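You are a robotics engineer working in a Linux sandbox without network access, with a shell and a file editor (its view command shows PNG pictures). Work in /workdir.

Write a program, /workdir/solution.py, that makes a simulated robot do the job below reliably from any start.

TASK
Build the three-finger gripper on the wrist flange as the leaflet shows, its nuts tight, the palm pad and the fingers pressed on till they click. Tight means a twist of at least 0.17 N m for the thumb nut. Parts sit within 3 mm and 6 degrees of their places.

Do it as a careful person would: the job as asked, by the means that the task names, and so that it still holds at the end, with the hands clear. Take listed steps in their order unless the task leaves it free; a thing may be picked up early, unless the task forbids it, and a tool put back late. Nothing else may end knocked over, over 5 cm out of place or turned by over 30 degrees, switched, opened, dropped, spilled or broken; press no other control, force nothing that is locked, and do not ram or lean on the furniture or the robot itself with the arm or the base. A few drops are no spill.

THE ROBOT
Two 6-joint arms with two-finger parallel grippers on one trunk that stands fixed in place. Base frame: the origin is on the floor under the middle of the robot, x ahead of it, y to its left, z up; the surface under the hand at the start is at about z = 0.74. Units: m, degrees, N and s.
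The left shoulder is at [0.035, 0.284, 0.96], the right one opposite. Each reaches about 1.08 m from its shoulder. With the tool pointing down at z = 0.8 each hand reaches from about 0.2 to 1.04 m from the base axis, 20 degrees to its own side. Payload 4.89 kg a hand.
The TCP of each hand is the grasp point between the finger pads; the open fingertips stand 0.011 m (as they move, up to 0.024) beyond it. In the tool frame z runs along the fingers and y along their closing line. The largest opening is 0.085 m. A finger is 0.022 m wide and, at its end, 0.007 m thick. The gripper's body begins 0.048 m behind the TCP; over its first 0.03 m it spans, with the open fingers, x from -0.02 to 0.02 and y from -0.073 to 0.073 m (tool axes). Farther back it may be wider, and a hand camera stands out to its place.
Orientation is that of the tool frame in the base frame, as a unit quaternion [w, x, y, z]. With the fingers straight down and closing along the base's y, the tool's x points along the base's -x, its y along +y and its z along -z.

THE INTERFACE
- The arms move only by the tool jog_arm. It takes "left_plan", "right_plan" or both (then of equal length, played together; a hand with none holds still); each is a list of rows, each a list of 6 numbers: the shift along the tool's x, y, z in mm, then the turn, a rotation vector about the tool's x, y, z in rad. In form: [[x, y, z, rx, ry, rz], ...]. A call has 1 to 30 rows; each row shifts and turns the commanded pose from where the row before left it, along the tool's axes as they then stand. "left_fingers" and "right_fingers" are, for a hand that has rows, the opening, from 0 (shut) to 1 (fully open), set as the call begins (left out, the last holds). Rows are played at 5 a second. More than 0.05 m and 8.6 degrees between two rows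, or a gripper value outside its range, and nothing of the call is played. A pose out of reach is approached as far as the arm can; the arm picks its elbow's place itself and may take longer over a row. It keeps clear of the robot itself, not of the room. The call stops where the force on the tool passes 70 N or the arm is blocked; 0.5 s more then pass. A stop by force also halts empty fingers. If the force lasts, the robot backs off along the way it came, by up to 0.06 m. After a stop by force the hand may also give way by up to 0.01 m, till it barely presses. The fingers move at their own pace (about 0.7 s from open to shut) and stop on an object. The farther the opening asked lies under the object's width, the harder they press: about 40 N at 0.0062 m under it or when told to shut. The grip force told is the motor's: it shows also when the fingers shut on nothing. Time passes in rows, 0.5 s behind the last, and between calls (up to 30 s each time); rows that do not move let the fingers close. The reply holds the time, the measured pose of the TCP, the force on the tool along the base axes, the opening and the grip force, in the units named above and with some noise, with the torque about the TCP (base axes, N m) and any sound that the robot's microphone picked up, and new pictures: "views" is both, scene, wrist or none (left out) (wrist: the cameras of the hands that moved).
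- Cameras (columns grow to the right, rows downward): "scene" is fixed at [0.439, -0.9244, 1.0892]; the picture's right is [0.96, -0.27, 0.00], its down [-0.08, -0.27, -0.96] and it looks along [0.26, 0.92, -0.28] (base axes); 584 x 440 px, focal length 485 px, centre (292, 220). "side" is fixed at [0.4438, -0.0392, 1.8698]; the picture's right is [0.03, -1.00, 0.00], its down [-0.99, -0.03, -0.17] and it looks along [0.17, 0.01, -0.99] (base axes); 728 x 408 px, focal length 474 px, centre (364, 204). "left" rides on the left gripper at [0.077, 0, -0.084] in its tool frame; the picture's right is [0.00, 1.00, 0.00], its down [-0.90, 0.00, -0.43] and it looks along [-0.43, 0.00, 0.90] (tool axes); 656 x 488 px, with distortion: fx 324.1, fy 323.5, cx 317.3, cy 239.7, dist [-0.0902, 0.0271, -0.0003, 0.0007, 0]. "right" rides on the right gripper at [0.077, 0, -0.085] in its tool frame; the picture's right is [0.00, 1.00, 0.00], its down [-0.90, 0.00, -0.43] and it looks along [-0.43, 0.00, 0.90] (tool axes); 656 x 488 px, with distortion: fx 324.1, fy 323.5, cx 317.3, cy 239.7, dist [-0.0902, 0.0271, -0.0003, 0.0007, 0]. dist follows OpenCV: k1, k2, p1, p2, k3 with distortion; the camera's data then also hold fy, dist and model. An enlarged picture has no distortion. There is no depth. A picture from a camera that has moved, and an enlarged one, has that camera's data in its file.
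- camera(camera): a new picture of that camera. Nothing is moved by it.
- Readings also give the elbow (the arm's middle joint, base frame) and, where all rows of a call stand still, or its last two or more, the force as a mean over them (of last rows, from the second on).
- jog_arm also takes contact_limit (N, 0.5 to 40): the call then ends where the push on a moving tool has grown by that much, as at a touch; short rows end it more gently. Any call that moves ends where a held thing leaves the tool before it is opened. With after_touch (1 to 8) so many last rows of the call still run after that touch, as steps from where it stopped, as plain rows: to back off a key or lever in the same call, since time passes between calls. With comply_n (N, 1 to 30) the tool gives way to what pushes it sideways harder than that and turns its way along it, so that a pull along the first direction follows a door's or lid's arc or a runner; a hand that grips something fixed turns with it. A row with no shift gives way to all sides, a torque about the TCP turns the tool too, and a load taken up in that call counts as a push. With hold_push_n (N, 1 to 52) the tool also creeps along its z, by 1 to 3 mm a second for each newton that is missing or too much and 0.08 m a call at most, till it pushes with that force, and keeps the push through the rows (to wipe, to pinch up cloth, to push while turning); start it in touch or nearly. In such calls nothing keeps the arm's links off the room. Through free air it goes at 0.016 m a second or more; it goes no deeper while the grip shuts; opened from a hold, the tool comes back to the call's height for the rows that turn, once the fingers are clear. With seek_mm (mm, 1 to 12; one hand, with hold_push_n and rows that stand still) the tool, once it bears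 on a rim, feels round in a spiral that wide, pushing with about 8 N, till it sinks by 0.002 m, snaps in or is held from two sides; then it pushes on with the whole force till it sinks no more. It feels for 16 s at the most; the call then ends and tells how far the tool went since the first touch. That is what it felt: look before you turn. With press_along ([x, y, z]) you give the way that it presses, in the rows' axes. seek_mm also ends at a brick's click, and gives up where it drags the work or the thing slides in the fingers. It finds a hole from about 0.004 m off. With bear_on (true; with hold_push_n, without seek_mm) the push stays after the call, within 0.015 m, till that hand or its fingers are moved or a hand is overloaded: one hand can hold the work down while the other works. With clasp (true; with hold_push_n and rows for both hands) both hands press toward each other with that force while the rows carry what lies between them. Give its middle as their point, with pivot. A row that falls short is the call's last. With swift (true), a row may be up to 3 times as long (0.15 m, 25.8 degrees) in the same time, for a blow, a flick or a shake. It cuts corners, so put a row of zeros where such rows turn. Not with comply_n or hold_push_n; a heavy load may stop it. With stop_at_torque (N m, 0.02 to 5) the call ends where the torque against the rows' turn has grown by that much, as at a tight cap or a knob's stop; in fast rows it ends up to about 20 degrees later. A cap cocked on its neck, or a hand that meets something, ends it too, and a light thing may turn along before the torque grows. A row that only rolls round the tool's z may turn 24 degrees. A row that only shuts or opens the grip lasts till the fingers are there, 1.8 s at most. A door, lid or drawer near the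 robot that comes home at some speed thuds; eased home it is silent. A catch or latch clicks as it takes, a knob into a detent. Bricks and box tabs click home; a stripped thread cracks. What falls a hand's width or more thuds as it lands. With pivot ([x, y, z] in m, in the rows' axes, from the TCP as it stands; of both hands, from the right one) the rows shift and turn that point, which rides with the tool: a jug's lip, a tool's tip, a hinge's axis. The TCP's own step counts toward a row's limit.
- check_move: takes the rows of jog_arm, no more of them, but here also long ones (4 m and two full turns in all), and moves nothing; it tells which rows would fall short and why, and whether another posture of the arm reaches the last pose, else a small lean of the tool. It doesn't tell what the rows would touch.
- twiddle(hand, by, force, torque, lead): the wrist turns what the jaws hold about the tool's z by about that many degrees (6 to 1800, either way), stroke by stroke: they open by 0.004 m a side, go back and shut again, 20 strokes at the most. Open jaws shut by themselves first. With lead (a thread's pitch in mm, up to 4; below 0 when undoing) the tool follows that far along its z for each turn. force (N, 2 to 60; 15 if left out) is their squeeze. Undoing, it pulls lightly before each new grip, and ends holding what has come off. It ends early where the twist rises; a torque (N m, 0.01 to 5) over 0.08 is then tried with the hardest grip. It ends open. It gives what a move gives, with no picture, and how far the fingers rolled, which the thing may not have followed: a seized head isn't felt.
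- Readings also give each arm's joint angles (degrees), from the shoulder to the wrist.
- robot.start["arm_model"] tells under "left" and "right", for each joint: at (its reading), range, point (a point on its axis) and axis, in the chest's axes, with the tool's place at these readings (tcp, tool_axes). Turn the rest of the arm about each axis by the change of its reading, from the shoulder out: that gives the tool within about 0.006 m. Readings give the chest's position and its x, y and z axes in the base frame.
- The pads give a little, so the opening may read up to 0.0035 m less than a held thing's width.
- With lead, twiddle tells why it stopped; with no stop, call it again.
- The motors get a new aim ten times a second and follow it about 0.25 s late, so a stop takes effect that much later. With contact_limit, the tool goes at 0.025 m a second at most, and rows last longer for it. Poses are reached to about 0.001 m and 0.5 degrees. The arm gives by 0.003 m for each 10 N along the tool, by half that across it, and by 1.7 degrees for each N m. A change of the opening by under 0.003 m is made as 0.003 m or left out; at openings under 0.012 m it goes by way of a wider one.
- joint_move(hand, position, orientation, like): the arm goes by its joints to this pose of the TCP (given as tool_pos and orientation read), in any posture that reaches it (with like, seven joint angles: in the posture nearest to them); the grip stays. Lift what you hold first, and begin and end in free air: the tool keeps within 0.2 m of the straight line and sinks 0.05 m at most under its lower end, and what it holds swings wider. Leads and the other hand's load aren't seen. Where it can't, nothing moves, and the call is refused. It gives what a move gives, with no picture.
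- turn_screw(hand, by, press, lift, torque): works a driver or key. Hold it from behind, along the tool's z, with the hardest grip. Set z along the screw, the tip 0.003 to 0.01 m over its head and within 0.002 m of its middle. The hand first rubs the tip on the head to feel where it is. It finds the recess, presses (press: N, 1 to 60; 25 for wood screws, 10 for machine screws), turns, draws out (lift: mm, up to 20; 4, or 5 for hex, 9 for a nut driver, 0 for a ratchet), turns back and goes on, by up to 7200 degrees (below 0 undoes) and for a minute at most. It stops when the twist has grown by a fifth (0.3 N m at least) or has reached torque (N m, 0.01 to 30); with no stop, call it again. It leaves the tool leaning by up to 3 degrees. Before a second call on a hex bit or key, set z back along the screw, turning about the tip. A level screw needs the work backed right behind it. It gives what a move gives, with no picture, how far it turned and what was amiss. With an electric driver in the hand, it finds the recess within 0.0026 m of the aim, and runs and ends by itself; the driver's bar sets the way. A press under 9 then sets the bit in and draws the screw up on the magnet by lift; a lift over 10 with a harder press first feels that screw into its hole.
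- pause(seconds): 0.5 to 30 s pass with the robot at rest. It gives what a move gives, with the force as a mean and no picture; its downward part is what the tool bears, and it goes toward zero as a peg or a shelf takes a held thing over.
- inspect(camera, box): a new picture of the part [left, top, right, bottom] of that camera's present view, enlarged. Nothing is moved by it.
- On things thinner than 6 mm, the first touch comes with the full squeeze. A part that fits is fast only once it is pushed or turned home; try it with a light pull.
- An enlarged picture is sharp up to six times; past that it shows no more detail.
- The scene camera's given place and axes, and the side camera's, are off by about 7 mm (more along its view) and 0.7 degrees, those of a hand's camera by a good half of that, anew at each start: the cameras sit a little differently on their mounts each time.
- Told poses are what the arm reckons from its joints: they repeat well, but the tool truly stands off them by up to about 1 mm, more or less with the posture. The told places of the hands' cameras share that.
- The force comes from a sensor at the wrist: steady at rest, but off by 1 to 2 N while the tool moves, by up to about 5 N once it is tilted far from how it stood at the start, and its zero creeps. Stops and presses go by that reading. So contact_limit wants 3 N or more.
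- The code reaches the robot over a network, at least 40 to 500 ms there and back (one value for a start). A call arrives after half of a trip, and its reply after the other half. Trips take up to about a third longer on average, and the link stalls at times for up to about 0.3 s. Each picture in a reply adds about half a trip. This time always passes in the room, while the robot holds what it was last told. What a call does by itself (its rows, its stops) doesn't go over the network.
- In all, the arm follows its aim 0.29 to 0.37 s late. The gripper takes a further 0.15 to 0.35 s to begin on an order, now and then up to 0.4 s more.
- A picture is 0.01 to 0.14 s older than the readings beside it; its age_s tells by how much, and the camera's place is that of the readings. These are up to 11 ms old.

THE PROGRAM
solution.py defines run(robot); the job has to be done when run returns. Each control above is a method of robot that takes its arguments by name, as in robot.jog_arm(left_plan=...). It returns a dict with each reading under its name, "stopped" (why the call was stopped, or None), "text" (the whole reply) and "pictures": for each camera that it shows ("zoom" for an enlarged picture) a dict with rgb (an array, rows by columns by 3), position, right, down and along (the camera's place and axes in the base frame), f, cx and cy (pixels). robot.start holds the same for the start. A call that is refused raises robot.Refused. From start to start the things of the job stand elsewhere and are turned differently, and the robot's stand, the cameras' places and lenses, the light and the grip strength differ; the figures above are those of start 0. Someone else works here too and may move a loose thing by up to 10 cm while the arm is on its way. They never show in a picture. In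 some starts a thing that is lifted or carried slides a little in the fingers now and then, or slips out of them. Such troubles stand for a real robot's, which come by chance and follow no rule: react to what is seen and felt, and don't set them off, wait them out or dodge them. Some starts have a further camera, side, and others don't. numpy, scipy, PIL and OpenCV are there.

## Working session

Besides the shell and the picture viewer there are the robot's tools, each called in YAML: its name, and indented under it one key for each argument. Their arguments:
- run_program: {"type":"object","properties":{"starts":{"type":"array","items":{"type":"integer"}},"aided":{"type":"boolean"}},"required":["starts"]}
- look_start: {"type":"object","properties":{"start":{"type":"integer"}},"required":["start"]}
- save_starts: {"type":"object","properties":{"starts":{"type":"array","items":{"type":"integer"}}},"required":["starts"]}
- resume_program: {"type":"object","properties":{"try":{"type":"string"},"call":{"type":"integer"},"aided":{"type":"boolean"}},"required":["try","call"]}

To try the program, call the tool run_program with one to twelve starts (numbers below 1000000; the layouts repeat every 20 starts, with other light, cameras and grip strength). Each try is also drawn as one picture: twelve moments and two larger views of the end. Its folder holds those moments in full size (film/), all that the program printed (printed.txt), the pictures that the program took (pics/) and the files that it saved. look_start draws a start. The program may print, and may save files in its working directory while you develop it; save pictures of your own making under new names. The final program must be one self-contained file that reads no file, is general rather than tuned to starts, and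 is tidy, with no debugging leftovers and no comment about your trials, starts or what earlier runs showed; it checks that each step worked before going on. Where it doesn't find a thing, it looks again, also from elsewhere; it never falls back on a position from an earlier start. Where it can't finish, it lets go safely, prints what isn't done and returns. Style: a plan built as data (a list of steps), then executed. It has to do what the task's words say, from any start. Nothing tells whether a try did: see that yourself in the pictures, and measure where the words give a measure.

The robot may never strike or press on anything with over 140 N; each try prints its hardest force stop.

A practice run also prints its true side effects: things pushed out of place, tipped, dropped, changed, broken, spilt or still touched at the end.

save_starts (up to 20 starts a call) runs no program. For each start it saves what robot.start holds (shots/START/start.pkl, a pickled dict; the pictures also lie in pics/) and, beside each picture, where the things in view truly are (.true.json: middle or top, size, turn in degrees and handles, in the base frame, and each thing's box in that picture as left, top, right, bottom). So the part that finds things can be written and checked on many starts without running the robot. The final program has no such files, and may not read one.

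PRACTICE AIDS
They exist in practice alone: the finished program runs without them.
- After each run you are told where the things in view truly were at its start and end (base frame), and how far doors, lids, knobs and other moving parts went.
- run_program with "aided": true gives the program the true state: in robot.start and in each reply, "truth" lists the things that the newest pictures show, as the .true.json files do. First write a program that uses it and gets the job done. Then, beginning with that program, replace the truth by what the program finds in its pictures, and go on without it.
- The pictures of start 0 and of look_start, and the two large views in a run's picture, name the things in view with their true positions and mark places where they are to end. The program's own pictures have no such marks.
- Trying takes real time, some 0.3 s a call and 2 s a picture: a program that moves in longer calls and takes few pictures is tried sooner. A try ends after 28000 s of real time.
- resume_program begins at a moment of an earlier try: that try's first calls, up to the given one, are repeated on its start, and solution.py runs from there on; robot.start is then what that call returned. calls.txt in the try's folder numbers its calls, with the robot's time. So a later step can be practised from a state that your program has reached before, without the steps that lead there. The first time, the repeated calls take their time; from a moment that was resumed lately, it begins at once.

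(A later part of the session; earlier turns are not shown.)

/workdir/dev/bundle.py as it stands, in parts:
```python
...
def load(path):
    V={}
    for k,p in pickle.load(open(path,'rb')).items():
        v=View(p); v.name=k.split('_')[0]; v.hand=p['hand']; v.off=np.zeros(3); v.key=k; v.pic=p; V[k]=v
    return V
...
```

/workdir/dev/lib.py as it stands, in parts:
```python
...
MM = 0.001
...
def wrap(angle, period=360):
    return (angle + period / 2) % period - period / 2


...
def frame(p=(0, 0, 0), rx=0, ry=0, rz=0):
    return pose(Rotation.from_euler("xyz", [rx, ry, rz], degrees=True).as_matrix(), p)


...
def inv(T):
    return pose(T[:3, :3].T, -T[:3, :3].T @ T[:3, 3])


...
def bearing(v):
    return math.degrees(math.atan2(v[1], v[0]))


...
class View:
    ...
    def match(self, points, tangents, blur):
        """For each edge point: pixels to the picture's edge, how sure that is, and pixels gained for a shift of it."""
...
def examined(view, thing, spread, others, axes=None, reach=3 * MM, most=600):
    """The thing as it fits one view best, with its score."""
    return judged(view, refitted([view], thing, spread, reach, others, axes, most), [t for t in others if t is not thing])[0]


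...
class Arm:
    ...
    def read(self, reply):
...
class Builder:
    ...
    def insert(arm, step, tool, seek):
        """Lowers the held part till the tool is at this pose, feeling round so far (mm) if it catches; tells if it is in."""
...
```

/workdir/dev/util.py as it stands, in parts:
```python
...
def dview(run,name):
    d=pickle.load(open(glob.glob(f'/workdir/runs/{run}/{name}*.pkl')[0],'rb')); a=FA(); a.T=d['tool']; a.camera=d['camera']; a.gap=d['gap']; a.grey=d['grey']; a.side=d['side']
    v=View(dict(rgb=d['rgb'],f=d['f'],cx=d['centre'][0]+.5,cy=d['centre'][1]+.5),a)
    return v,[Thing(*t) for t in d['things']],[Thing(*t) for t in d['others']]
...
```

run_program:
  starts: [70,71,72,73,74,75,76,77,78,79]

```text
start 70: the program ran to its end; ended at 1599 s after 587 calls; force stops 0; side effects: none; picture: runs/029_start70/film.png
truly, at the start (base frame, m): servo motor middle [0.453, -0.003, 0.761], turned 3.0 degrees; spacer sleeve middle [0.372, 0.359, 0.754], turned 152.0 degrees; spacer sleeve middle [0.431, 0.119, 0.754], turned 43.0 degrees; spacer sleeve middle [0.6, 0.427, 0.754], turned -82.0 degrees; guide plate middle [0.598, 0.232, 0.752], turned 167.0 degrees; cam disc middle [0.689, 0.375, 0.749], turned 64.0 degrees; finger slider middle [0.813, -0.158, 0.756], turned -22.0 degrees; finger slider middle [0.388, -0.03, 0.756], turned 107.0 degrees; finger slider middle [0.385, -0.13, 0.756], turned -130.0 degrees; cover plate middle [0.655, -0.082, 0.751], turned -101.0 degrees; thumb nut middle [0.654, -0.29, 0.749], turned -88.0 degrees; thumb nut middle [0.595, -0.217, 0.749], turned -120.0 degrees; thumb nut middle [0.655, -0.204, 0.749], turned -154.0 degrees; palm pad middle [0.727, -0.2, 0.748], turned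 -13.0 degrees; gripper finger middle [0.456, 0.229, 0.75], turned 42.0 degrees; gripper finger middle [0.411, -0.302, 0.75], turned -107.0 degrees
truly, at the end (base frame, m): servo motor middle [0.587, 0.09, 0.781], turned -90.0 degrees; spacer sleeve middle [0.599, 0.048, 0.774], turned -148.0 degrees; spacer sleeve middle [0.527, 0.09, 0.774], turned 47.0 degrees; spacer sleeve middle [0.599, 0.132, 0.774], turned -24.0 degrees; guide plate middle [0.576, 0.09, 0.801], turned 150.0 degrees; cam disc middle [0.576, 0.091, 0.803], turned 30.0 degrees; finger slider middle [0.557, 0.124, 0.814], turned 30.0 degrees; finger slider middle [0.558, 0.058, 0.814], turned 150.0 degrees; finger slider middle [0.614, 0.09, 0.814], turned -90.0 degrees; cover plate middle [0.576, 0.09, 0.824], turned -90.0 degrees; thumb nut middle [0.527, 0.09, 0.828], turned -54.0 degrees; thumb nut middle [0.599, 0.132, 0.828], turned -134.0 degrees; thumb nut middle [0.599, 0.049, 0.828], turned -168.0 degrees; palm pad middle [0.576, 0.09, 0.833], turned -24.0 degrees; gripper finger middle [0.617, 0.09, 0.86], turned -90.0 degrees; gripper finger middle [0.556, 0.055, 0.86], turned 150.0 degrees
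servo: the jaws did not close on it
The gripper is built.
real 1554 s cpu 121 rss 329

start 71: the program ran to its end; ended at 1666 s after 598 calls; force stops 0; side effects: none; picture: runs/029_start71/film.png
truly, at the start (base frame, m): servo motor middle [0.494, 0.271, 0.761], turned 12.0 degrees; spacer sleeve middle [0.777, -0.014, 0.754], turned -16.0 degrees; spacer sleeve middle [0.526, -0.042, 0.754], turned -152.0 degrees; spacer sleeve middle [0.49, 0.172, 0.754], turned -144.0 degrees; guide plate middle [0.697, 0.108, 0.752], turned 43.0 degrees; cam disc middle [0.727, 0.307, 0.749], turned -63.0 degrees; finger slider middle [0.467, 0.024, 0.756], turned -136.0 degrees; finger slider middle [0.464, -0.116, 0.756], turned -113.0 degrees; finger slider middle [0.695, -0.432, 0.756], turned -95.0 degrees; cover plate middle [0.767, -0.109, 0.751], turned -90.0 degrees; thumb nut middle [0.432, -0.276, 0.749], turned -10.0 degrees; thumb nut middle [0.784, -0.385, 0.749], turned -62.0 degrees; thumb nut middle [0.837, -0.355, 0.749], turned -49.0 degrees; palm pad middle [0.544, -0.455, 0.748], turned -69.0 degrees; gripper finger middle [0.732, -0.295, 0.75], turned 72.0 degrees; gripper finger middle [0.561, -0.145, 0.756], turned -90.0 degrees
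truly, at the end (base frame, m): servo motor middle [0.637, -0.06, 0.781], turned -90.0 degrees; spacer sleeve middle [0.649, -0.101, 0.774], turned -57.0 degrees; spacer sleeve middle [0.577, -0.06, 0.774], turned -155.0 degrees; spacer sleeve middle [0.65, -0.018, 0.774], turned 159.0 degrees; guide plate middle [0.625, -0.06, 0.801], turned 30.0 degrees; cam disc middle [0.626, -0.06, 0.803], turned -92.0 degrees; finger slider middle [0.606, -0.092, 0.814], turned 150.0 degrees; finger slider middle [0.664, -0.06, 0.814], turned -90.0 degrees; finger slider middle [0.606, -0.026, 0.814], turned 30.0 degrees; cover plate middle [0.624, -0.059, 0.824], turned -90.0 degrees; thumb nut middle [0.649, -0.018, 0.828], turned 37.0 degrees; thumb nut middle [0.649, -0.101, 0.828], turned -137.0 degrees; thumb nut middle [0.577, -0.06, 0.828], turned 56.0 degrees; palm pad middle [0.624, -0.059, 0.833], turned 23.0 degrees; gripper finger middle [0.605, -0.095, 0.86], turned 150.0 degrees; gripper finger middle [0.667, -0.06, 0.86], turned -90.0 degrees
guide: it is no longer where it was
The gripper is built.
real 1664 s cpu 158 rss 335

start 72: the program ran to its end; ended at 1438 s after 561 calls; force stops 0; side effects: none; picture: runs/029_start72/film.png
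truly, at the start (base frame, m): servo motor middle [0.432, -0.166, 0.761], turned 150.0 degrees; spacer sleeve middle [0.457, 0.382, 0.754], turned -59.0 degrees; spacer sleeve middle [0.694, 0.253, 0.754], turned 86.0 degrees; spacer sleeve middle [0.628, 0.351, 0.754], turned 82.0 degrees; guide plate middle [0.711, 0.153, 0.752], turned 97.0 degrees; cam disc middle [0.466, 0.237, 0.749], turned -147.0 degrees; finger slider middle [0.52, 0.088, 0.756], turned -129.0 degrees; finger slider middle [0.438, 0.036, 0.756], turned 108.0 degrees; finger slider middle [0.434, -0.372, 0.756], turned 155.0 degrees; cover plate middle [0.721, -0.212, 0.751], turned -95.0 degrees; thumb nut middle [0.868, -0.306, 0.749], turned -135.0 degrees; thumb nut middle [0.517, -0.381, 0.749], turned 15.0 degrees; thumb nut middle [0.565, -0.097, 0.749], turned -57.0 degrees; palm pad middle [0.723, -0.379, 0.748], turned 170.0 degrees; gripper finger middle [0.805, -0.368, 0.75], turned -88.0 degrees; gripper finger middle [0.778, 0.01, 0.75], turned 151.0 degrees
truly, at the end (base frame, m): servo motor middle [0.637, -0.01, 0.781], turned -90.0 degrees; spacer sleeve middle [0.649, -0.051, 0.774], turned -145.0 degrees; spacer sleeve middle [0.577, -0.01, 0.774], turned 87.0 degrees; spacer sleeve middle [0.649, 0.032, 0.774], turned 130.0 degrees; guide plate middle [0.625, -0.01, 0.801], turned 30.0 degrees; cam disc middle [0.626, -0.01, 0.803], turned 149.0 degrees; finger slider middle [0.606, -0.043, 0.814], turned 149.0 degrees; finger slider middle [0.607, 0.022, 0.814], turned 29.0 degrees; finger slider middle [0.665, -0.01, 0.814], turned -91.0 degrees; cover plate middle [0.625, -0.01, 0.824], turned -90.0 degrees; thumb nut middle [0.577, -0.01, 0.828], turned -99.0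 degrees; thumb nut middle [0.649, 0.032, 0.828], turned -16.0 degrees; thumb nut middle [0.649, -0.052, 0.828], turned 157.0 degrees; palm pad middle [0.625, -0.01, 0.833], turned 171.0 degrees; gripper finger middle [0.605, -0.045, 0.86], turned 149.0 degrees; gripper finger middle [0.606, 0.025, 0.86], turned 29.0 degrees
The gripper is built.
real 1488 s cpu 114 rss 332

start 73: the program ran to its end; ended at 1537 s after 562 calls; force stops 0; side effects: none; picture: runs/029_start73/film.png
truly, at the start (base frame, m): servo motor middle [0.842, 0.054, 0.761], turned -13.0 degrees; spacer sleeve middle [0.637, 0.019, 0.754], turned -2.0 degrees; spacer sleeve middle [0.639, 0.258, 0.754], turned 91.0 degrees; spacer sleeve middle [0.626, 0.137, 0.754], turned -151.0 degrees; guide plate middle [0.627, 0.389, 0.752], turned 107.0 degrees; cam disc middle [0.721, 0.183, 0.749], turned -163.0 degrees; finger slider middle [0.822, -0.033, 0.756], turned 50.0 degrees; finger slider middle [0.558, -0.069, 0.756], turned -102.0 degrees; finger slider middle [0.672, -0.038, 0.761], turned 38.0 degrees; cover plate middle [0.808, -0.165, 0.751], turned -92.0 degrees; thumb nut middle [0.919, -0.211, 0.749], turned 90.0 degrees; thumb nut middle [0.875, -0.271, 0.749], turned 60.0 degrees; thumb nut middle [0.608, -0.051, 0.749], turned -33.0 degrees; palm pad middle [0.552, -0.341, 0.748], turned 66.0 degrees; gripper finger middle [0.68, -0.354, 0.75], turned -9.0 degrees; gripper finger middle [0.793, -0.334, 0.75], turned 137.0 degrees
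truly, at the end (base frame, m): servo motor middle [0.737, 0.04, 0.781], turned -90.0 degrees; spacer sleeve middle [0.749, -0.002, 0.774], turned -29.0 degrees; spacer sleeve middle [0.749, 0.081, 0.774], turned 149.0 degrees; spacer sleeve middle [0.677, 0.04, 0.774], turned -150.0 degrees; guide plate middle [0.725, 0.04, 0.801], turned 150.0 degrees; cam disc middle [0.726, 0.039, 0.803], turned 149.0 degrees; finger slider middle [0.707, 0.072, 0.814], turned 30.0 degrees; finger slider middle [0.764, 0.039, 0.814], turned -90.0 degrees; finger slider middle [0.706, 0.006, 0.814], turned 150.0 degrees; cover plate middle [0.725, 0.04, 0.824], turned -90.0 degrees; thumb nut middle [0.677, 0.04, 0.828], turned 69.0 degrees; thumb nut middle [0.749, 0.082, 0.828], turned 40.0 degrees; thumb nut middle [0.749, -0.002, 0.828], turned -115.0 degrees; palm pad middle [0.725, 0.04, 0.833], turned 49.0 degrees; gripper finger middle [0.767, 0.039, 0.86], turned -90.0 degrees; gripper finger middle [0.705, 0.004, 0.86], turned 150.0 degrees
The gripper is built.
real 1523 s cpu 116 rss 333

start 74: the program ran to its end; ended at 1579 s after 625 calls; force stops 0; side effects: none; picture: runs/029_start74/film.png
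truly, at the start (base frame, m): servo motor middle [0.606, 0.111, 0.761], turned -100.0 degrees; spacer sleeve middle [0.671, 0.174, 0.754], turned -24.0 degrees; spacer sleeve middle [0.732, 0.089, 0.754], turned 121.0 degrees; spacer sleeve middle [0.732, 0.298, 0.754], turned -38.0 degrees; guide plate middle [0.856, 0.136, 0.752], turned -8.0 degrees; cam disc middle [0.922, 0.301, 0.749], turned 69.0 degrees; finger slider middle [0.682, -0.447, 0.756], turned -167.0 degrees; finger slider middle [0.587, 0.047, 0.756], turned -167.0 degrees; finger slider middle [0.867, -0.106, 0.76], turned 75.0 degrees; cover plate middle [0.839, -0.205, 0.751], turned -95.0 degrees; thumb nut middle [0.58, -0.065, 0.749], turned -56.0 degrees; thumb nut middle [1.046, -0.377, 0.749], turned -152.0 degrees; thumb nut middle [0.838, 0.027, 0.749], turned 153.0 degrees; palm pad middle [1.034, -0.284, 0.748], turned -164.0 degrees; gripper finger middle [0.594, -0.366, 0.75], turned 107.0 degrees; gripper finger middle [0.68, -0.104, 0.755], turned 155.0 degrees
truly, at the end (base frame, m): servo motor middle [0.787, -0.06, 0.781], turned -90.0 degrees; spacer sleeve middle [0.799, -0.018, 0.774], turned -85.0 degrees; spacer sleeve middle [0.727, -0.06, 0.774], turned 126.0 degrees; spacer sleeve middle [0.799, -0.101, 0.774], turned 4.0 degrees; guide plate middle [0.775, -0.06, 0.801], turned 30.0 degrees; cam disc middle [0.776, -0.059, 0.803], turned 29.0 degrees; finger slider middle [0.814, -0.059, 0.814], turned -90.0 degrees; finger slider middle [0.756, -0.092, 0.814], turned 150.0 degrees; finger slider middle [0.756, -0.026, 0.814], turned 30.0 degrees; cover plate middle [0.775, -0.059, 0.824], turned -90.0 degrees; thumb nut middle [0.799, -0.101, 0.828], turned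 -77.0 degrees; thumb nut middle [0.799, -0.018, 0.828], turned -77.0 degrees; thumb nut middle [0.727, -0.06, 0.828], turned 127.0 degrees; palm pad middle [0.775, -0.059, 0.833], turned 175.0 degrees; gripper finger middle [0.755, -0.095, 0.86], turned 150.0 degrees; gripper finger middle [0.817, -0.059, 0.86], turned -90.0 degrees
The gripper is built.
real 1627 s cpu 129 rss 325

start 75: the program ran to its end; ended at 1469 s after 536 calls; force stops 0; side effects: none; picture: runs/029_start75/film.png
truly, at the start (base frame, m): servo motor middle [0.51, 0.259, 0.761], turned 89.0 degrees; spacer sleeve middle [0.551, 0.013, 0.754], turned -66.0 degrees; spacer sleeve middle [0.484, 0.191, 0.754], turned 26.0 degrees; spacer sleeve middle [0.807, 0.281, 0.754], turned -96.0 degrees; guide plate middle [0.643, 0.277, 0.752], turned 162.0 degrees; cam disc middle [0.574, 0.131, 0.749], turned -141.0 degrees; finger slider middle [0.791, 0.1, 0.756], turned -42.0 degrees; finger slider middle [0.911, -0.365, 0.756], turned -85.0 degrees; finger slider middle [0.644, -0.38, 0.756], turned 52.0 degrees; cover plate middle [0.747, -0.193, 0.751], turned -96.0 degrees; thumb nut middle [0.732, -0.347, 0.749], turned 146.0 degrees; thumb nut middle [0.47, -0.419, 0.749], turned 52.0 degrees; thumb nut middle [0.613, -0.121, 0.749], turned -135.0 degrees; palm pad middle [0.48, -0.29, 0.748], turned -115.0 degrees; gripper finger middle [0.531, -0.084, 0.75], turned -119.0 degrees; gripper finger middle [0.828, 0.015, 0.75], turned -97.0 degrees
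truly, at the end (base frame, m): servo motor middle [0.687, -0.01, 0.781], turned -90.0 degrees; spacer sleeve middle [0.627, -0.01, 0.774], turned -75.0 degrees; spacer sleeve middle [0.699, -0.051, 0.774], turned -21.0 degrees; spacer sleeve middle [0.699, 0.032, 0.774], turned -169.0 degrees; guide plate middle [0.675, -0.01, 0.801], turned 150.0 degrees; cam disc middle [0.676, -0.01, 0.803], turned -92.0 degrees; finger slider middle [0.714, -0.011, 0.814], turned -90.0 degrees; finger slider middle [0.656, -0.043, 0.814], turned 149.0 degrees; finger slider middle [0.657, 0.022, 0.814], turned 30.0 degrees; cover plate middle [0.675, -0.01, 0.824], turned -90.0 degrees; thumb nut middle [0.627, -0.01, 0.828], turned 129.0 degrees; thumb nut middle [0.699, -0.052, 0.828], turned 39.0 degrees; thumb nut middle [0.699, 0.032, 0.828], turned -148.0 degrees; palm pad middle [0.675, -0.01, 0.833], turned -114.0 degrees; gripper finger middle [0.655, 0.025, 0.86], turned 30.0 degrees; gripper finger middle [0.717, -0.011, 0.86], turned -90.0 degrees
nut: there is no way to take it
finger: it slipped out of the jaws
The gripper is built.
real 1646 s cpu 179 rss 335

start 76: the program ran to its end; ended at 1810 s after 615 calls; force stops 0; side effects: none; picture: runs/029_start76/film.png
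truly, at the start (base frame, m): servo motor middle [0.706, 0.218, 0.761], turned 39.0 degrees; spacer sleeve middle [0.654, 0.101, 0.754], turned 173.0 degrees; spacer sleeve middle [0.613, 0.275, 0.754], turned 67.0 degrees; spacer sleeve middle [0.609, 0.371, 0.754], turned 4.0 degrees; guide plate middle [0.821, 0.219, 0.752], turned -15.0 degrees; cam disc middle [0.948, 0.405, 0.749], turned -41.0 degrees; finger slider middle [0.592, -0.035, 0.756], turned 90.0 degrees; finger slider middle [0.583, -0.12, 0.756], turned 142.0 degrees; finger slider middle [0.661, -0.337, 0.756], turned 23.0 degrees; cover plate middle [0.898, -0.152, 0.751], turned -104.0 degrees; thumb nut middle [0.998, -0.34, 0.749], turned 128.0 degrees; thumb nut middle [0.723, -0.341, 0.749], turned -6.0 degrees; thumb nut middle [0.854, -0.258, 0.749], turned 171.0 degrees; palm pad middle [0.872, -0.346, 0.748], turned 40.0 degrees; gripper finger middle [0.901, -0.013, 0.75], turned -78.0 degrees; gripper finger middle [0.701, 0.012, 0.758], turned 86.0 degrees
truly, at the end (base frame, m): servo motor middle [0.787, 0.04, 0.781], turned -90.0 degrees; spacer sleeve middle [0.728, 0.04, 0.774], turned 174.0 degrees; spacer sleeve middle [0.8, -0.001, 0.774], turned -6.0 degrees; spacer sleeve middle [0.799, 0.082, 0.774], turned -74.0 degrees; guide plate middle [0.775, 0.04, 0.801], turned 30.0 degrees; cam disc middle [0.776, 0.04, 0.803], turned -90.0 degrees; finger slider middle [0.756, 0.007, 0.814], turned 150.0 degrees; finger slider middle [0.757, 0.072, 0.814], turned 30.0 degrees; finger slider middle [0.814, 0.04, 0.814], turned -90.0 degrees; cover plate middle [0.775, 0.04, 0.824], turned -89.0 degrees; thumb nut middle [0.799, 0.082, 0.828], turned -136.0 degrees;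 thumb nut middle [0.727, 0.04, 0.828], turned 37.0 degrees; thumb nut middle [0.799, -0.002, 0.828], turned 146.0 degrees; palm pad middle [0.775, 0.04, 0.833], turned 58.0 degrees; gripper finger middle [0.817, 0.04, 0.86], turned -90.0 degrees; gripper finger middle [0.756, 0.074, 0.86], turned 30.0 degrees
sleeve: the jaws did not close on it
sleeve: it is no longer where it was
The gripper is built.
real 1681 s cpu 126 rss 334

start 77: the program ran to its end; ended at 1684 s after 581 calls; force stops 0; side effects: none; picture: runs/029_start77/film.png
truly, at the start (base frame, m): servo motor middle [0.53, -0.01, 0.761], turned 138.0 degrees; spacer sleeve middle [0.552, 0.307, 0.754], turned -128.0 degrees; spacer sleeve middle [0.894, 0.004, 0.754], turned 47.0 degrees; spacer sleeve middle [0.676, 0.246, 0.754], turned 106.0 degrees; guide plate middle [0.803, 0.203, 0.752], turned -89.0 degrees; cam disc middle [0.725, 0.415, 0.749], turned 115.0 degrees; finger slider middle [0.579, -0.348, 0.756], turned 23.0 degrees; finger slider middle [0.625, 0.234, 0.756], turned -32.0 degrees; finger slider middle [0.631, -0.028, 0.758], turned 131.0 degrees; cover plate middle [0.835, -0.14, 0.751], turned -79.0 degrees; thumb nut middle [0.697, 0.161, 0.749], turned -121.0 degrees; thumb nut middle [0.753, -0.286, 0.749], turned -84.0 degrees; thumb nut middle [1.016, -0.355, 0.749], turned 92.0 degrees; palm pad middle [0.682, -0.333, 0.748], turned 133.0 degrees; gripper finger middle [0.62, 0.068, 0.753], turned -153.0 degrees; gripper finger middle [0.816, -0.289, 0.75], turned -101.0 degrees
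truly, at the end (base frame, m): servo motor middle [0.737, 0.041, 0.781], turned -90.0 degrees; spacer sleeve middle [0.749, -0.001, 0.774], turned 167.0 degrees; spacer sleeve middle [0.75, 0.082, 0.774], turned 4.0 degrees; spacer sleeve middle [0.677, 0.04, 0.774], turned 99.0 degrees; guide plate middle [0.725, 0.04, 0.801], turned -90.0 degrees; cam disc middle [0.726, 0.04, 0.803], turned 150.0 degrees; finger slider middle [0.764, 0.04, 0.814], turned -89.0 degrees; finger slider middle [0.707, 0.073, 0.814], turned 30.0 degrees; finger slider middle [0.707, 0.008, 0.814], turned 150.0 degrees; cover plate middle [0.725, 0.04, 0.824], turned -90.0 degrees; thumb nut middle [0.749, -0.001, 0.828], turned -143.0 degrees; thumb nut middle [0.677, 0.04, 0.828], turned -96.0 degrees; thumb nut middle [0.749, 0.082, 0.828], turned 74.0 degrees; palm pad middle [0.725, 0.04, 0.833], turned 151.0 degrees; gripper finger middle [0.706, 0.005, 0.86], turned 150.0 degrees; gripper finger middle [0.705, 0.075, 0.86], turned 30.0 degrees
The gripper is built.
real 1591 s cpu 124 rss 327

start 78: the program ran to its end; ended at 1756 s after 596 calls; force stops 0; side effects: none; picture: runs/029_start78/film.png
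truly, at the start (base frame, m): servo motor middle [0.529, 0.036, 0.761], turned 152.0 degrees; spacer sleeve middle [0.776, 0.075, 0.754], turned 161.0 degrees; spacer sleeve middle [0.864, 0.299, 0.754], turned 97.0 degrees; spacer sleeve middle [0.886, 0.349, 0.754], turned 42.0 degrees; guide plate middle [0.609, 0.27, 0.752], turned 72.0 degrees; cam disc middle [0.561, 0.415, 0.749], turned 25.0 degrees; finger slider middle [0.752, 0.02, 0.761], turned 130.0 degrees; finger slider middle [0.565, -0.029, 0.756], turned -19.0 degrees; finger slider middle [0.493, -0.199, 0.756], turned -110.0 degrees; cover plate middle [0.76, -0.106, 0.751], turned 31.0 degrees; thumb nut middle [0.781, -0.284, 0.749], turned -137.0 degrees; thumb nut middle [0.618, -0.062, 0.749], turned -163.0 degrees; thumb nut middle [0.598, -0.323, 0.749], turned -96.0 degrees; palm pad middle [0.721, -0.311, 0.748], turned -72.0 degrees; gripper finger middle [0.511, 0.139, 0.75], turned -133.0 degrees; gripper finger middle [0.502, -0.126, 0.75], turned 110.0 degrees
truly, at the end (base frame, m): servo motor middle [0.687, 0.04, 0.781], turned -90.0 degrees; spacer sleeve middle [0.627, 0.039, 0.774], turned 164.0 degrees; spacer sleeve middle [0.699, 0.081, 0.774], turned 149.0 degrees; spacer sleeve middle [0.699, -0.001, 0.774], turned -39.0 degrees; guide plate middle [0.675, 0.04, 0.801], turned 30.0 degrees; cam disc middle [0.676, 0.04, 0.803], turned 29.0 degrees; finger slider middle [0.657, 0.007, 0.814], turned 150.0 degrees; finger slider middle [0.657, 0.073, 0.814], turned 30.0 degrees; finger slider middle [0.714, 0.04, 0.814], turned -90.0 degrees; cover plate middle [0.675, 0.04, 0.824], turned 30.0 degrees; thumb nut middle [0.699, -0.002, 0.828], turned -163.0 degrees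; thumb nut middle [0.699, 0.082, 0.828], turned -179.0 degrees; thumb nut middle [0.627, 0.04, 0.828], turned -123.0 degrees; palm pad middle [0.675, 0.04, 0.833], turned -67.0 degrees; gripper finger middle [0.655, 0.075, 0.86], turned 30.0 degrees; gripper finger middle [0.655, 0.005, 0.86], turned 150.0 degrees
finger: it slipped out of the jaws
finger: it slipped out of the jaws
The gripper is built.
real 1744 s cpu 247 rss 333

start 79: the program ran to its end; ended at 1807 s after 648 calls; force stops 0; side effects: none; picture: runs/029_start79/film.png
truly, at the start (base frame, m): servo motor middle [0.729, 0.195, 0.761], turned 14.0 degrees; spacer sleeve middle [0.538, 0.233, 0.754], turned 99.0 degrees; spacer sleeve middle [0.536, 0.096, 0.754], turned 69.0 degrees; spacer sleeve middle [0.463, 0.415, 0.754], turned -137.0 degrees; guide plate middle [0.622, 0.388, 0.752], turned -59.0 degrees; cam disc middle [0.442, 0.322, 0.749], turned 71.0 degrees; finger slider middle [0.787, 0.044, 0.756], turned 136.0 degrees; finger slider middle [0.506, -0.288, 0.756], turned -153.0 degrees; finger slider middle [0.518, 0.012, 0.756], turned -89.0 degrees; cover plate middle [0.701, -0.054, 0.751], turned -174.0 degrees; thumb nut middle [0.766, -0.199, 0.749], turned -40.0 degrees; thumb nut middle [0.644, -0.153, 0.749], turned 166.0 degrees; thumb nut middle [0.774, 0.103, 0.749], turned 2.0 degrees; palm pad middle [0.751, -0.274, 0.748], turned 159.0 degrees; gripper finger middle [0.777, 0.176, 0.75], turned 57.0 degrees; gripper finger middle [0.466, 0.101, 0.75], turned 132.0 degrees
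truly, at the end (base frame, m): servo motor middle [0.637, 0.09, 0.781], turned -90.0 degrees; spacer sleeve middle [0.649, 0.049, 0.774], turned 27.0 degrees; spacer sleeve middle [0.578, 0.09, 0.774], turned 65.0 degrees; spacer sleeve middle [0.649, 0.131, 0.774], turned -103.0 degrees; guide plate middle [0.625, 0.09, 0.801], turned -90.0 degrees; cam disc middle [0.626, 0.09, 0.803], turned 30.0 degrees; finger slider middle [0.607, 0.059, 0.814], turned 151.0 degrees; finger slider middle [0.606, 0.123, 0.814], turned 30.0 degrees; finger slider middle [0.664, 0.09, 0.814], turned -91.0 degrees; cover plate middle [0.624, 0.09, 0.824], turned 150.0 degrees; thumb nut middle [0.577, 0.09, 0.828], turned -47.0 degrees; thumb nut middle [0.649, 0.048, 0.828], turned -154.0 degrees; thumb nut middle [0.649, 0.132, 0.828], turned 34.0 degrees; palm pad middle [0.624, 0.09, 0.833], turned 158.0 degrees; gripper finger middle [0.667, 0.09, 0.86], turned -92.0 degrees; gripper finger middle [0.605, 0.125, 0.86], turned 30.0 degrees
servo: it slipped out of the jaws
sleeve: the jaws did not close on it
sleeve: it is no longer where it was
finger: it slipped out of the jaws
finger: it slipped out of the jaws
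The gripper is built.
real 1871 s cpu 367 rss 339
```

```bash
cd /workdir && ls runs/029_start79 | grep -v "^d[0-9]\|^ck\|^s[0-9]"; ls runs/029_start79/film runs/029_start79/pics | head -24 | tr '\n' ' '; echo; grep -c NUMERIC runs/029_*/log.txt | tr '\n' ' '; echo; python - <<'E'
import glob,re,collections,numpy as np
D=collections.defaultdict(list); ends=collections.Counter()
for f in sorted(glob.glob('/workdir/runs/02[59]_start*/log.txt')):
    kind=None; L=open(f).read().split('\n')
    for i,l in enumerate(L):
        m=re.match(r'\[\d+\] (\w+): \w+ builds=True',l)
        if m: kind=m[1]
        m=re.match(r'\[\d+\]    built ([\d.]+) (.*) high',l)
        if m: D[kind].append([float(m[1])]+list(map(float,m[2].split())))
        if 'twiddled' in l and 'twiddled' not in L[i+1]: ends[l.split('|')[-1][:70]]+=1
np.set_printoptions(precision=2,suppress=True)
for k,v in D.items(): v=np.array(v); print(k,len(v),'min',v.min(0),'max',v.max(0))
print(np.sort(np.array(D['slider'])[:,1])); print(ends)
E
grep -B6 -A8 "no way to take" runs/029_start75/log.txt | cut -c1-180; grep -B4 -A3 "did not close" runs/029_start7[069]/log.txt -h| cut -c1-180
```

```text
calls.txt
film
film.png
log.txt
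pics
printed.txt
solution.py
runs/029_start79/film: 00_0s.png 01_36s.png 02_84s.png 03_177s.png 04_255s.png 05_390s.png 06_543s.png 07_745s.png 08_1070s.png 09_1367s.png 10_1602s.png 11_1807s.png  runs/029_start79/pics: 000_left.json 000_left.png 000_right.json 000_right.png 000_scene.json 000_scene.png 000_side.json 000_side.png 004_zoom.json 
runs/029_start70/log.txt:0 runs/029_start71/log.txt:0 runs/029_start72/log.txt:0 runs/029_start73/log.txt:0 runs/029_start74/log.txt:0 runs/029_start75/log.txt:0 runs/029_start76/log.txt:0 runs/029_start77/log.txt:0 runs/029_start78/log.txt:0 runs/029_start79/log.txt:0 
servo 20 min [ 0.73 -0.3  -0.5   0.    0.   -0.   -0.4 ] max [ 0.83  0.3   0.4   0.3   0.   -0.    0.5 ]
sleeve 60 min [ 0.78 -0.8  -0.5  -0.2  -0.   -0.   -0.2 ] max [ 0.89  0.6   0.4   0.1  -0.   -0.    0.1 ]
guide 20 min [ 0.79 -0.8  -0.5  -0.   -0.   -0.   -0.5 ] max [ 0.84  0.6   0.3   0.3  -0.   -0.    0.4 ]
cam 20 min [ 0.79 -0.9  -0.8  -0.1  -0.   -0.   -0.4 ] max [ 0.87  0.7   0.3   0.1  -0.   -0.    0.2 ]
slider 60 min [ 0.69 -1.4  -1.1   0.1  -0.   -0.   -1.6 ] max [ 0.8  1.1  0.9  0.4 -0.  -0.   1.1]
cover 20 min [ 0.88 -0.4  -1.   -0.2   0.   -0.   -0.3 ] max [ 0.93  0.8   0.5   0.2   0.   -0.    0.4 ]
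nut 60 min [ 0.73 -0.6  -0.7  -0.1   0.   -0.   -0.5 ] max [ 0.85  0.8   0.3   0.3   0.   -0.    0.5 ]
pad 19 min [ 0.63 -0.3  -0.2  -0.3   0.   -0.   -0.4 ] max [ 0.75  0.1   0.3  -0.    0.   -0.    0.8 ]
finger 57 min [ 0.7 -1.  -0.9 -0.2 -0.  -0.  -1.1] max [ 0.89  1.4   0.7   0.7  -0.   -0.    0.9 ]
[-1.4 -1.1 -1.1 -1.1 -0.9 -0.9 -0.9 -0.8 -0.8 -0.7 -0.5 -0.5 -0.4 -0.3
 -0.3 -0.3 -0.3 -0.2 -0.2 -0.1  0.   0.   0.   0.   0.   0.   0.1  0.1
  0.1  0.2  0.2  0.2  0.2  0.2  0.3  0.3  0.3  0.3  0.4  0.4  0.4  0.4
  0.4  0.4  0.4  0.4  0.5  0.5  0.6  0.7  0.7  0.8  0.8  0.8  0.8  0.9
  0.9  1.   1.1  1.1]
Counter({' stopped: the twist at the wrist rose to the torque asked for': 54, ' stopped: it turns too hard, or the strokes slip, at about 0.24 N m': 2, ' stopped: it turns too hard, or the strokes slip, at about 0.23 N m': 2, ' stopped: it turns too hard, or the strokes slip, at about 0.22 N m': 1, ' strokes: 8': 1})
[311]    twiddled [ 0.3 -0.2 34.9] fingers rolled: 1090.0 | strokes: 7
[312]    twiddled [-0.2 -0.7 33. ] fingers rolled: 900.0 | strokes: 6
[313]    twiddled [ 0.1 -0.5 32.7] fingers rolled: 417.0 | strokes: 8
[322]    stack 0.67 [ 0.04  0.12 -0.38]
[322]    built 0.78 0.2 -0.1 0.2 -0.0 -0.0 0.2 high 0.80 -0.3 -0.1 1.3 -0.1 0.2 0.5 True
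[324]    sight nut 0.82 flat 0.69 moved -1.5 1.6 4.5 4.5 4.9 -1.2 free-flat 3.0 0.4 -4.4 -0.3 -7.9 10.0
[324] nut: there is no way to take it
[324] nut: right builds=True tilt 8/0 w 24 at [ 0.472 -0.419  0.745] up 0.99 t 919.2
[328]    sight nut 0.83 flat 0.83 moved -2.6 0.4 4.8 1.1 7.8 1.5 free-flat -0.1 0.0 0.0 0.1 0.3 -0.2
[328] nut: right builds=True tilt 0/0 w 24 at [ 0.47  -0.418  0.749] up 1.0 t 923.5
[332]    sight nut 0.82 flat 0.82 moved -0.1 -0.5 -0.0 0.0 -0.0 -0.4 free-flat -0.1 0.1 -0.0 0.4 0.5 0.0
[337]    at grasp 0.2 0.7 -0.1 0.0 -0.0 -0.4 gap 0.024 [ 0.49 -0.59 -0.42] 28.1
[340]    load 0.75 0.75 -0.3 -0.0 0.3 -0.0 0.0 0.2  0.024
[341]    stack 0.74 [ 0.05  0.18 -0.27]
[343]    lowered [ 0.03 -0.19  8.02] 0.5 [ 0.  -0.9  0.8] stopped in row 4 (right hand): the force on the tool changed by as much as was asked; the commanded pose now lies on the r
[61]    sight slider 0.78 flat 0.76 moved -0.4 -0.1 -0.1 -2.8 0.8 0.1 free-flat -0.1 -0.6 1.1 0.4 -0.3 -0.2
[61] finger: left builds=False tilt 5/2 w 21 at [0.677 0.04  0.755] up 0.08 t 145.6
[67]    sight finger 0.85 flat 0.74 moved -0.3 1.4 -0.4 0.9 0.2 0.3 free-flat -0.6 0.9 0.8 7.1 0.8 2.6
[72]    at grasp -0.4 0.1 0.0 0.3 -0.2 0.0 gap 0.0 [ 0.18 -0.52  0.16] 25.2
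[75] servo: the jaws did not close on it
[75] finger: left builds=False tilt 25/32 w 21 at [0.677 0.04  0.754] up 0.09 t 180.8
[79]    sight finger 0.02 flat 0.02 moved 5.4 -1.3 -1.3 -7.2 -4.1 -2.5 free-flat -2.1 -0.3 -0.5 6.2 2.0 3.7
[79]    sight finger 0.89 flat 0.86 moved 46.1 -7.8 -51.6 -7.1 -1.3 -2.6 free-flat 0.6 0.5 -1.7 -1.0 -0.3 -0.4
--
[103]    built 0.83 0.2 -0.5 0.2 0.0 0.0 0.2 high 0.83 -0.6 -0.5 1.3 -0.0 0.4 0.3 False
[103] sleeve: left builds=True tilt 7/0 w 18 at [0.653 0.102 0.753] up 0.99 t 257.5
[107]    sight sleeve 0.88 flat 0.88 moved 1.9 -2.2 1.4 -4.9 -4.3 -4.2 free-flat -0.1 0.0 0.5 -0.1 -0.2 0.6
[112]    at grasp 0.2 0.5 -0.3 -0.0 -0.2 0.3 gap 0.0 [-0.67 -0.26 -1.12] 33.1
[115] sleeve: the jaws did not close on it
[115] sleeve: left builds=True tilt 0/0 w 18 at [0.655 0.101 0.754] up 1.0 t 282.7
[119]    sight sleeve 0.00 flat 0.00 moved -0.1 1.8 -0.0 0.0 0.0 0.2 free-flat 0.2 -0.2 0.1 -0.4 -0.0 -0.2
[119]    sight sleeve 0.27 flat 0.25 moved 4.5 41.2 -0.0 0.0 0.0 -9.6 free-flat 1.1 1.6 0.1 3.1 -1.7 -1.2
--
[183]    sight sleeve 0.88 flat 0.89 moved 1.1 -4.4 3.9 -9.4 -5.6 2.3 free-flat -0.0 0.0 0.3 -0.0 -0.0 0.6
[183] sleeve: left builds=True tilt 0/0 w 18 at [0.464 0.414 0.754] up 1.0 t 414.0
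[187]    sight sleeve 0.88 flat 0.87 moved 0.1 0.1 0.0 0.0 -0.0 2.6 free-flat -0.1 -0.0 0.5 0.1 -0.3 0.2
[192]    at grasp 0.1 -0.1 0.0 -0.1 -0.1 -0.3 gap 0.0 [-0.05 -0.11  0.47] 27.2
[195] sleeve: the jaws did not close on it
[195] sleeve: left builds=True tilt 0/0 w 18 at [0.464 0.414 0.754] up 1.0 t 433.7
[199]    sight sleeve 0.00 flat 0.00 moved -0.8 0.5 -0.0 -0.0 0.0 0.0 free-flat 0.1 0.2 -0.0 1.0 -0.3 0.0
[199]    sight sleeve 0.00 flat 0.00 moved 38.6 4.2 -0.0 -0.0 0.0 -6.4 free-flat 0.0 0.0 0.0 0.3 -0.0 0.0
```

View /workdir/runs/029_start79/film.png

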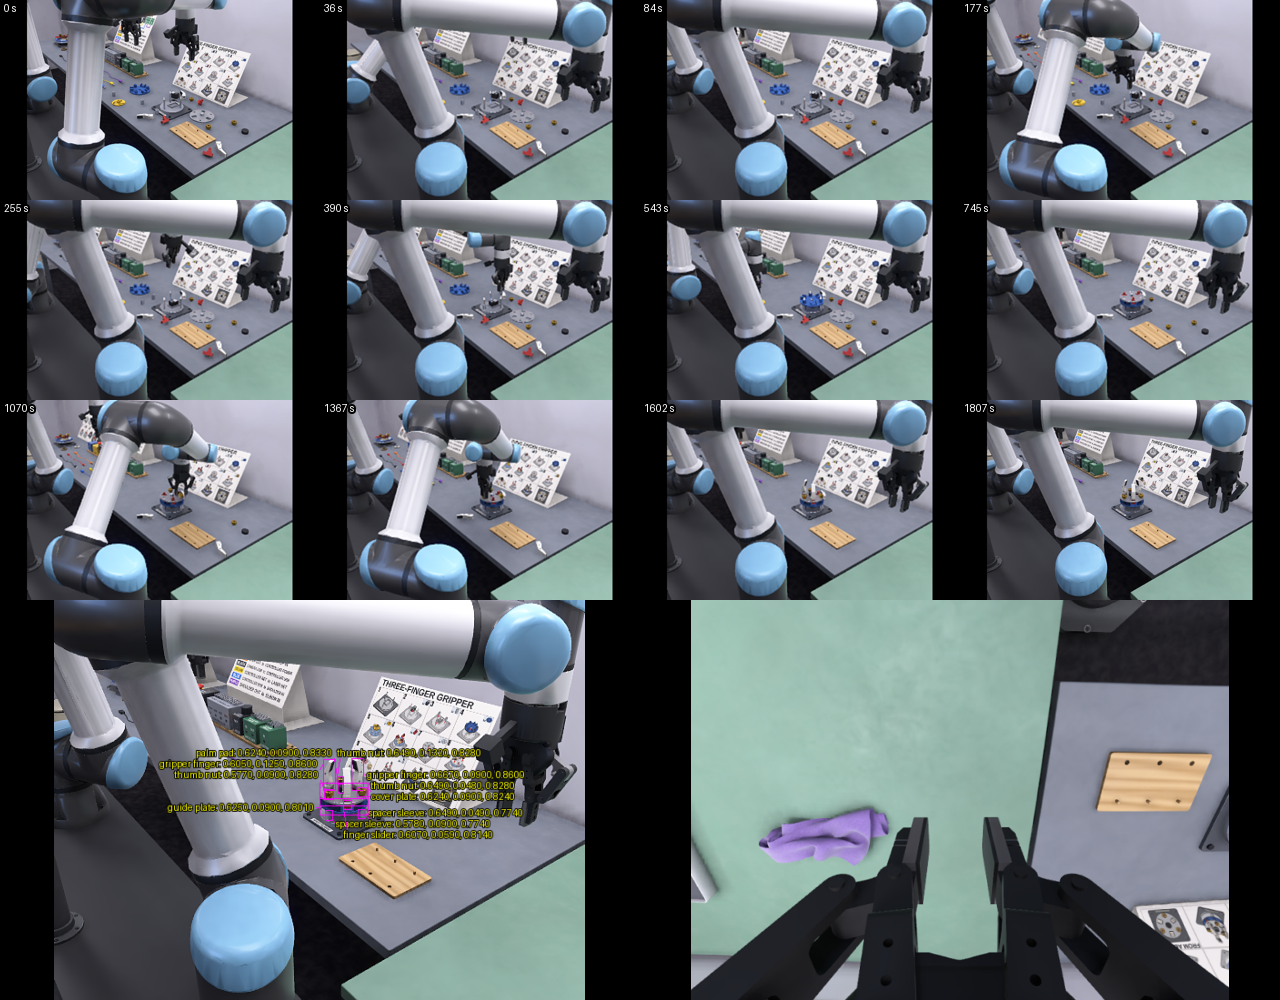

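```bash
cd /workdir && ls shots/0/pics start0 start0/pics; python - <<'E'
import json,glob
d=json.load(open(glob.glob('/workdir/shots/0/pics/*side.true.json')[0]))
print(d.keys()); print({k:v for k,v in d.items() if k!='things'}); print([t for t in d['things'] if 'slider' in t['name']][0]); print([t['name'] for t in d['things']])
E
```

```text
shots/0/pics:
000_left.json
000_left.png
000_left.true.json
000_right.json
000_right.png
000_right.true.json
000_scene.json
000_scene.png
000_scene.true.json
000_side.json
000_side.png
000_side.true.json

start0:
pics

start0/pics:
000_left.json
000_left.png
000_right.json
000_right.png
000_scene.json
000_scene.png
000_side.json
000_side.png
dict_keys(['time_s', 'things'])
{'time_s': 0.0}
{'name': 'finger slider', 'centre': [0.565, -0.4, 0.756], 'size': [0.02, 0.038, 0.037], 'yaw': 123.0, 'tilt': 35, 'foot_top_z': [0.735, 0.777], 'box': [512, 231, 531, 249]}
['servo motor', 'spacer sleeve', 'spacer sleeve', 'spacer sleeve', 'guide plate', 'cam disc', 'finger slider', 'finger slider', 'finger slider', 'cover plate', 'thumb nut', 'thumb nut', 'thumb nut', 'palm pad', 'gripper finger', 'gripper finger']
```

```bash
cd /workdir && export NOBUILD=1; python - <<'E'
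import sys; sys.path.insert(0,'dev')
from util import *
out=[]
for r in sorted(glob.glob('runs/02[59]_start*')):
    F=sorted(glob.glob(r+'/d*_built_finger.pkl'))
    if len(F)<3: continue
    v,T,O=dview(r.split('/')[1],F[-1].split('/')[-1][:-4])
    fl=O[0]; row=[]
    for t in [o for o in O if o.kind=='finger']+T:
        s=examined(v,t,(1.5,1.5,0.3,0.3,0.3,2),[o for o in O+T if o is not t],reach=2*MM)
        rel=inv(fl.T)@s.T; a=round(bearing(rel[:3,3])/120)*120; d=inv(frame(rz=a))@rel
        row.append((round(d[0,3]*1e3-41,1),round(d[1,3]*1e3,1),round(d[2,3]*1e3,1),round(bearing(d[:3,0]),1),round(float(s.score),2)))
    print(r[-11:],[tuple(map(float,x)) for x in row])
E
```

```text
025_start60 [(0.9, 0.6, 80.3, 0.2, 0.84), (-0.5, 0.2, 80.3, 0.8, 0.0), (-1.8, -0.8, 80.7, 1.3, 0.78)]
025_start62 [(1.1, 0.3, 80.3, -1.0, 0.81), (-1.0, 1.2, 80.2, -0.2, 0.0), (-0.5, -0.8, 80.3, 0.4, 0.77)]
025_start63 [(1.2, 0.3, 80.4, -0.1, 0.74), (0.9, -0.7, 80.4, 0.8, 0.76), (-0.9, 0.9, 80.5, -0.6, 0.75)]
025_start64 [(-0.7, -0.1, 80.4, 1.0, 0.75), (-0.5, -0.5, 80.5, 0.5, 0.78), (1.6, 1.0, 80.5, 0.4, 0.72)]
025_start65 [(-0.9, -0.2, 80.3, 1.5, 0.75), (1.4, 0.9, 80.5, -0.9, 0.77), (-1.1, -0.3, 80.6, -1.3, 0.88)]
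025_start66 [(1.8, -0.4, 80.5, 0.2, 0.91), (-2.0, -0.4, 80.4, -0.3, 0.0), (-0.1, 1.0, 80.5, -1.2, 0.83)]
025_start67 [(1.9, -0.2, 80.5, -0.2, 0.0), (-0.5, -0.3, 80.5, -0.6, 0.83), (-0.3, 0.5, 80.6, -1.2, 0.84)]
025_start68 [(1.3, 0.3, 80.3, -0.6, 0.76), (-1.6, 1.1, 80.2, 0.6, 0.78), (-0.8, -0.9, 80.4, 0.7, 0.74)]
025_start69 [(1.6, -0.0, 80.4, 0.1, 0.8), (0.6, 0.9, 80.4, -0.7, 0.0), (-1.0, -0.5, 80.5, -0.6, 0.84)]
029_start70 [(1.1, -0.2, 80.4, 0.1, 0.83), (-0.1, -0.7, 80.4, -0.2, 0.82), (-1.1, 1.1, 80.7, -0.1, 0.87)]
029_start71 [(1.9, -0.4, 80.4, -0.1, 0.74), (-0.5, 0.7, 80.5, 0.2, 0.77), (0.0, -0.1, 80.5, 0.1, 0.74)]
029_start72 [(-0.7, -0.3, 80.4, -1.2, 0.87), (1.6, 0.6, 80.6, -0.6, 0.0), (-0.1, 0.0, 80.6, -1.2, 0.81)]
029_start73 [(0.5, 0.5, 80.5, 0.7, 0.9), (1.6, -0.8, 80.5, -0.3, 0.0), (-1.7, -0.6, 80.9, 0.1, 0.78)]
029_start74 [(0.1, -0.5, 80.4, 0.3, 0.79), (-0.4, 0.2, 80.4, -0.3, 0.78), (1.6, 0.4, 80.4, -0.5, 0.81)]
029_start75 [(-1.0, -0.5, 80.4, -0.0, 0.68), (1.5, -0.6, 80.4, 0.6, 0.78), (-0.5, 0.6, 80.5, -0.0, 0.73)]
029_start76 [(1.1, -0.4, 80.5, -0.8, 0.0), (0.2, 0.2, 80.6, -1.0, 0.74), (-1.4, -0.4, 81.4, 0.0, 0.86)]
029_start77 [(-0.7, 1.2, 80.4, 0.3, 0.71), (1.3, -0.3, 80.3, 0.9, 0.73), (-1.0, -0.4, 80.3, 1.2, 0.76)]
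029_start78 [(-0.4, -0.9, 80.2, 0.1, 0.72), (1.2, -0.1, 80.3, 0.7, 0.77), (-0.4, 1.0, 80.3, 0.7, 0.73)]
029_start79 [(-0.5, -0.2, 80.3, 0.6, 0.77), (-1.8, 0.1, 80.2, 1.4, 0.73), (1.8, -0.2, 80.3, -1.6, 0.74)]
```

```bash
cd /workdir && export NOBUILD=1; python - <<'E'
import sys,re; sys.path.insert(0,'dev')
from util import *
import collections
D=collections.defaultdict(list)
for r in sorted(glob.glob('runs/02[59]_start*')):
    ck=max(int(re.findall(r'ck(\d+)',f)[0]) for f in glob.glob(r+'/ck*'))
    st=pickle.load(open(f'{r}/ck{ck}.pkl','rb')); B=st['things'][1]; F=inv(B[0][1])
    for k,T,_ in B[1:]:
        rel=F@T
        if k in('servo','guide','cam','cover'): D[k].append(np.r_[rel[:3,3]*1e3,wrap(bearing(rel[:3,0]),120)])
        if k in('slider','finger'):
            a=round(bearing(rel[:3,3])/120)*120; d=inv(frame(rz=a))@rel; D[k,a].append(np.r_[d[:3,3]*1e3,bearing(d[:3,0])])
for k,v in D.items(): print(k,len(v),np.mean(v,0),np.std(v,0))
# cam as seen once the sliders are in
o=[]
for r in sorted(glob.glob('runs/029_start*')):
    row=[]
    for pat in ('built_cam','built_slider'):
        f=sorted(glob.glob(f'{r}/d*_{pat}.pkl'))[-1]; v,T,O=dview(r.split('/')[1],f.split('/')[-1][:-4])
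        c=[t for t in O+T if t.kind=='cam'][0]; s=examined(v,c,(1.5,1.5,0.3,0.02,0.02,3),[t for t in O+T if t is not c],reach=1.5*MM)
        rel=inv(O[0].T)@s.T; row+=[*rel[:2,3]*1e3,wrap(bearing(rel[:3,0]),120)]
    o.append(row)
print(np.array(o))
E
```

```text
servo 20 [ 0.01  0.05 20.17  0.02] [0.22 0.26 0.06 0.2 ]
guide 20 [ 0.18 -0.18 48.73 -0.04] [0.3  0.25 0.06 0.26]
cam 20 [ 0.34 -0.14 54.56 -0.06] [0.31 0.45 0.05 0.17]
('slider', -120) 20 [40.89  0.56 60.66 -0.  ] [0.55 0.5  0.09 0.45]
('slider', 0) 20 [41.77  0.06 60.7  -0.22] [0.33 0.39 0.07 0.42]
('slider', 120) 20 [40.55 -0.56 60.68  0.01] [0.54 0.29 0.08 0.37]
cover 20 [ 0.09  0.12 73.28  0.1 ] [0.34 0.34 0.11 0.18]
('finger', 0) 16 [42.48 -0.08 80.46  0.04] [0.31 0.39 0.09 0.68]
('finger', -120) 12 [40.51  0.54 80.4   0.21] [0.69 0.48 0.13 0.85]
('finger', 120) 10 [40.72 -0.6  80.44  0.24] [0.78 0.2  0.08 0.5 ]
[[ 0.7  -0.36  0.24  0.36 -0.06  0.09]
 [ 0.54 -0.81 -0.1   0.43 -0.44 -0.87]
 [ 0.53 -0.18 -0.46 -0.23 -0.59 -0.59]
 [-0.17  0.11  0.1   0.58 -0.21 -1.14]
 [ 0.48 -0.24  0.01  0.14 -0.27  0.21]
 [ 0.35  0.66 -0.02  0.16  0.24 -0.95]
 [ 0.48 -0.82 -0.1   0.3  -0.49  0.22]
 [ 0.56  0.27 -0.15  0.69  0.33  0.06]
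 [-0.11  0.44 -0.16  0.04  0.26 -0.05]
 [ 0.57  0.04  0.17  0.62  0.01  0.39]]
```

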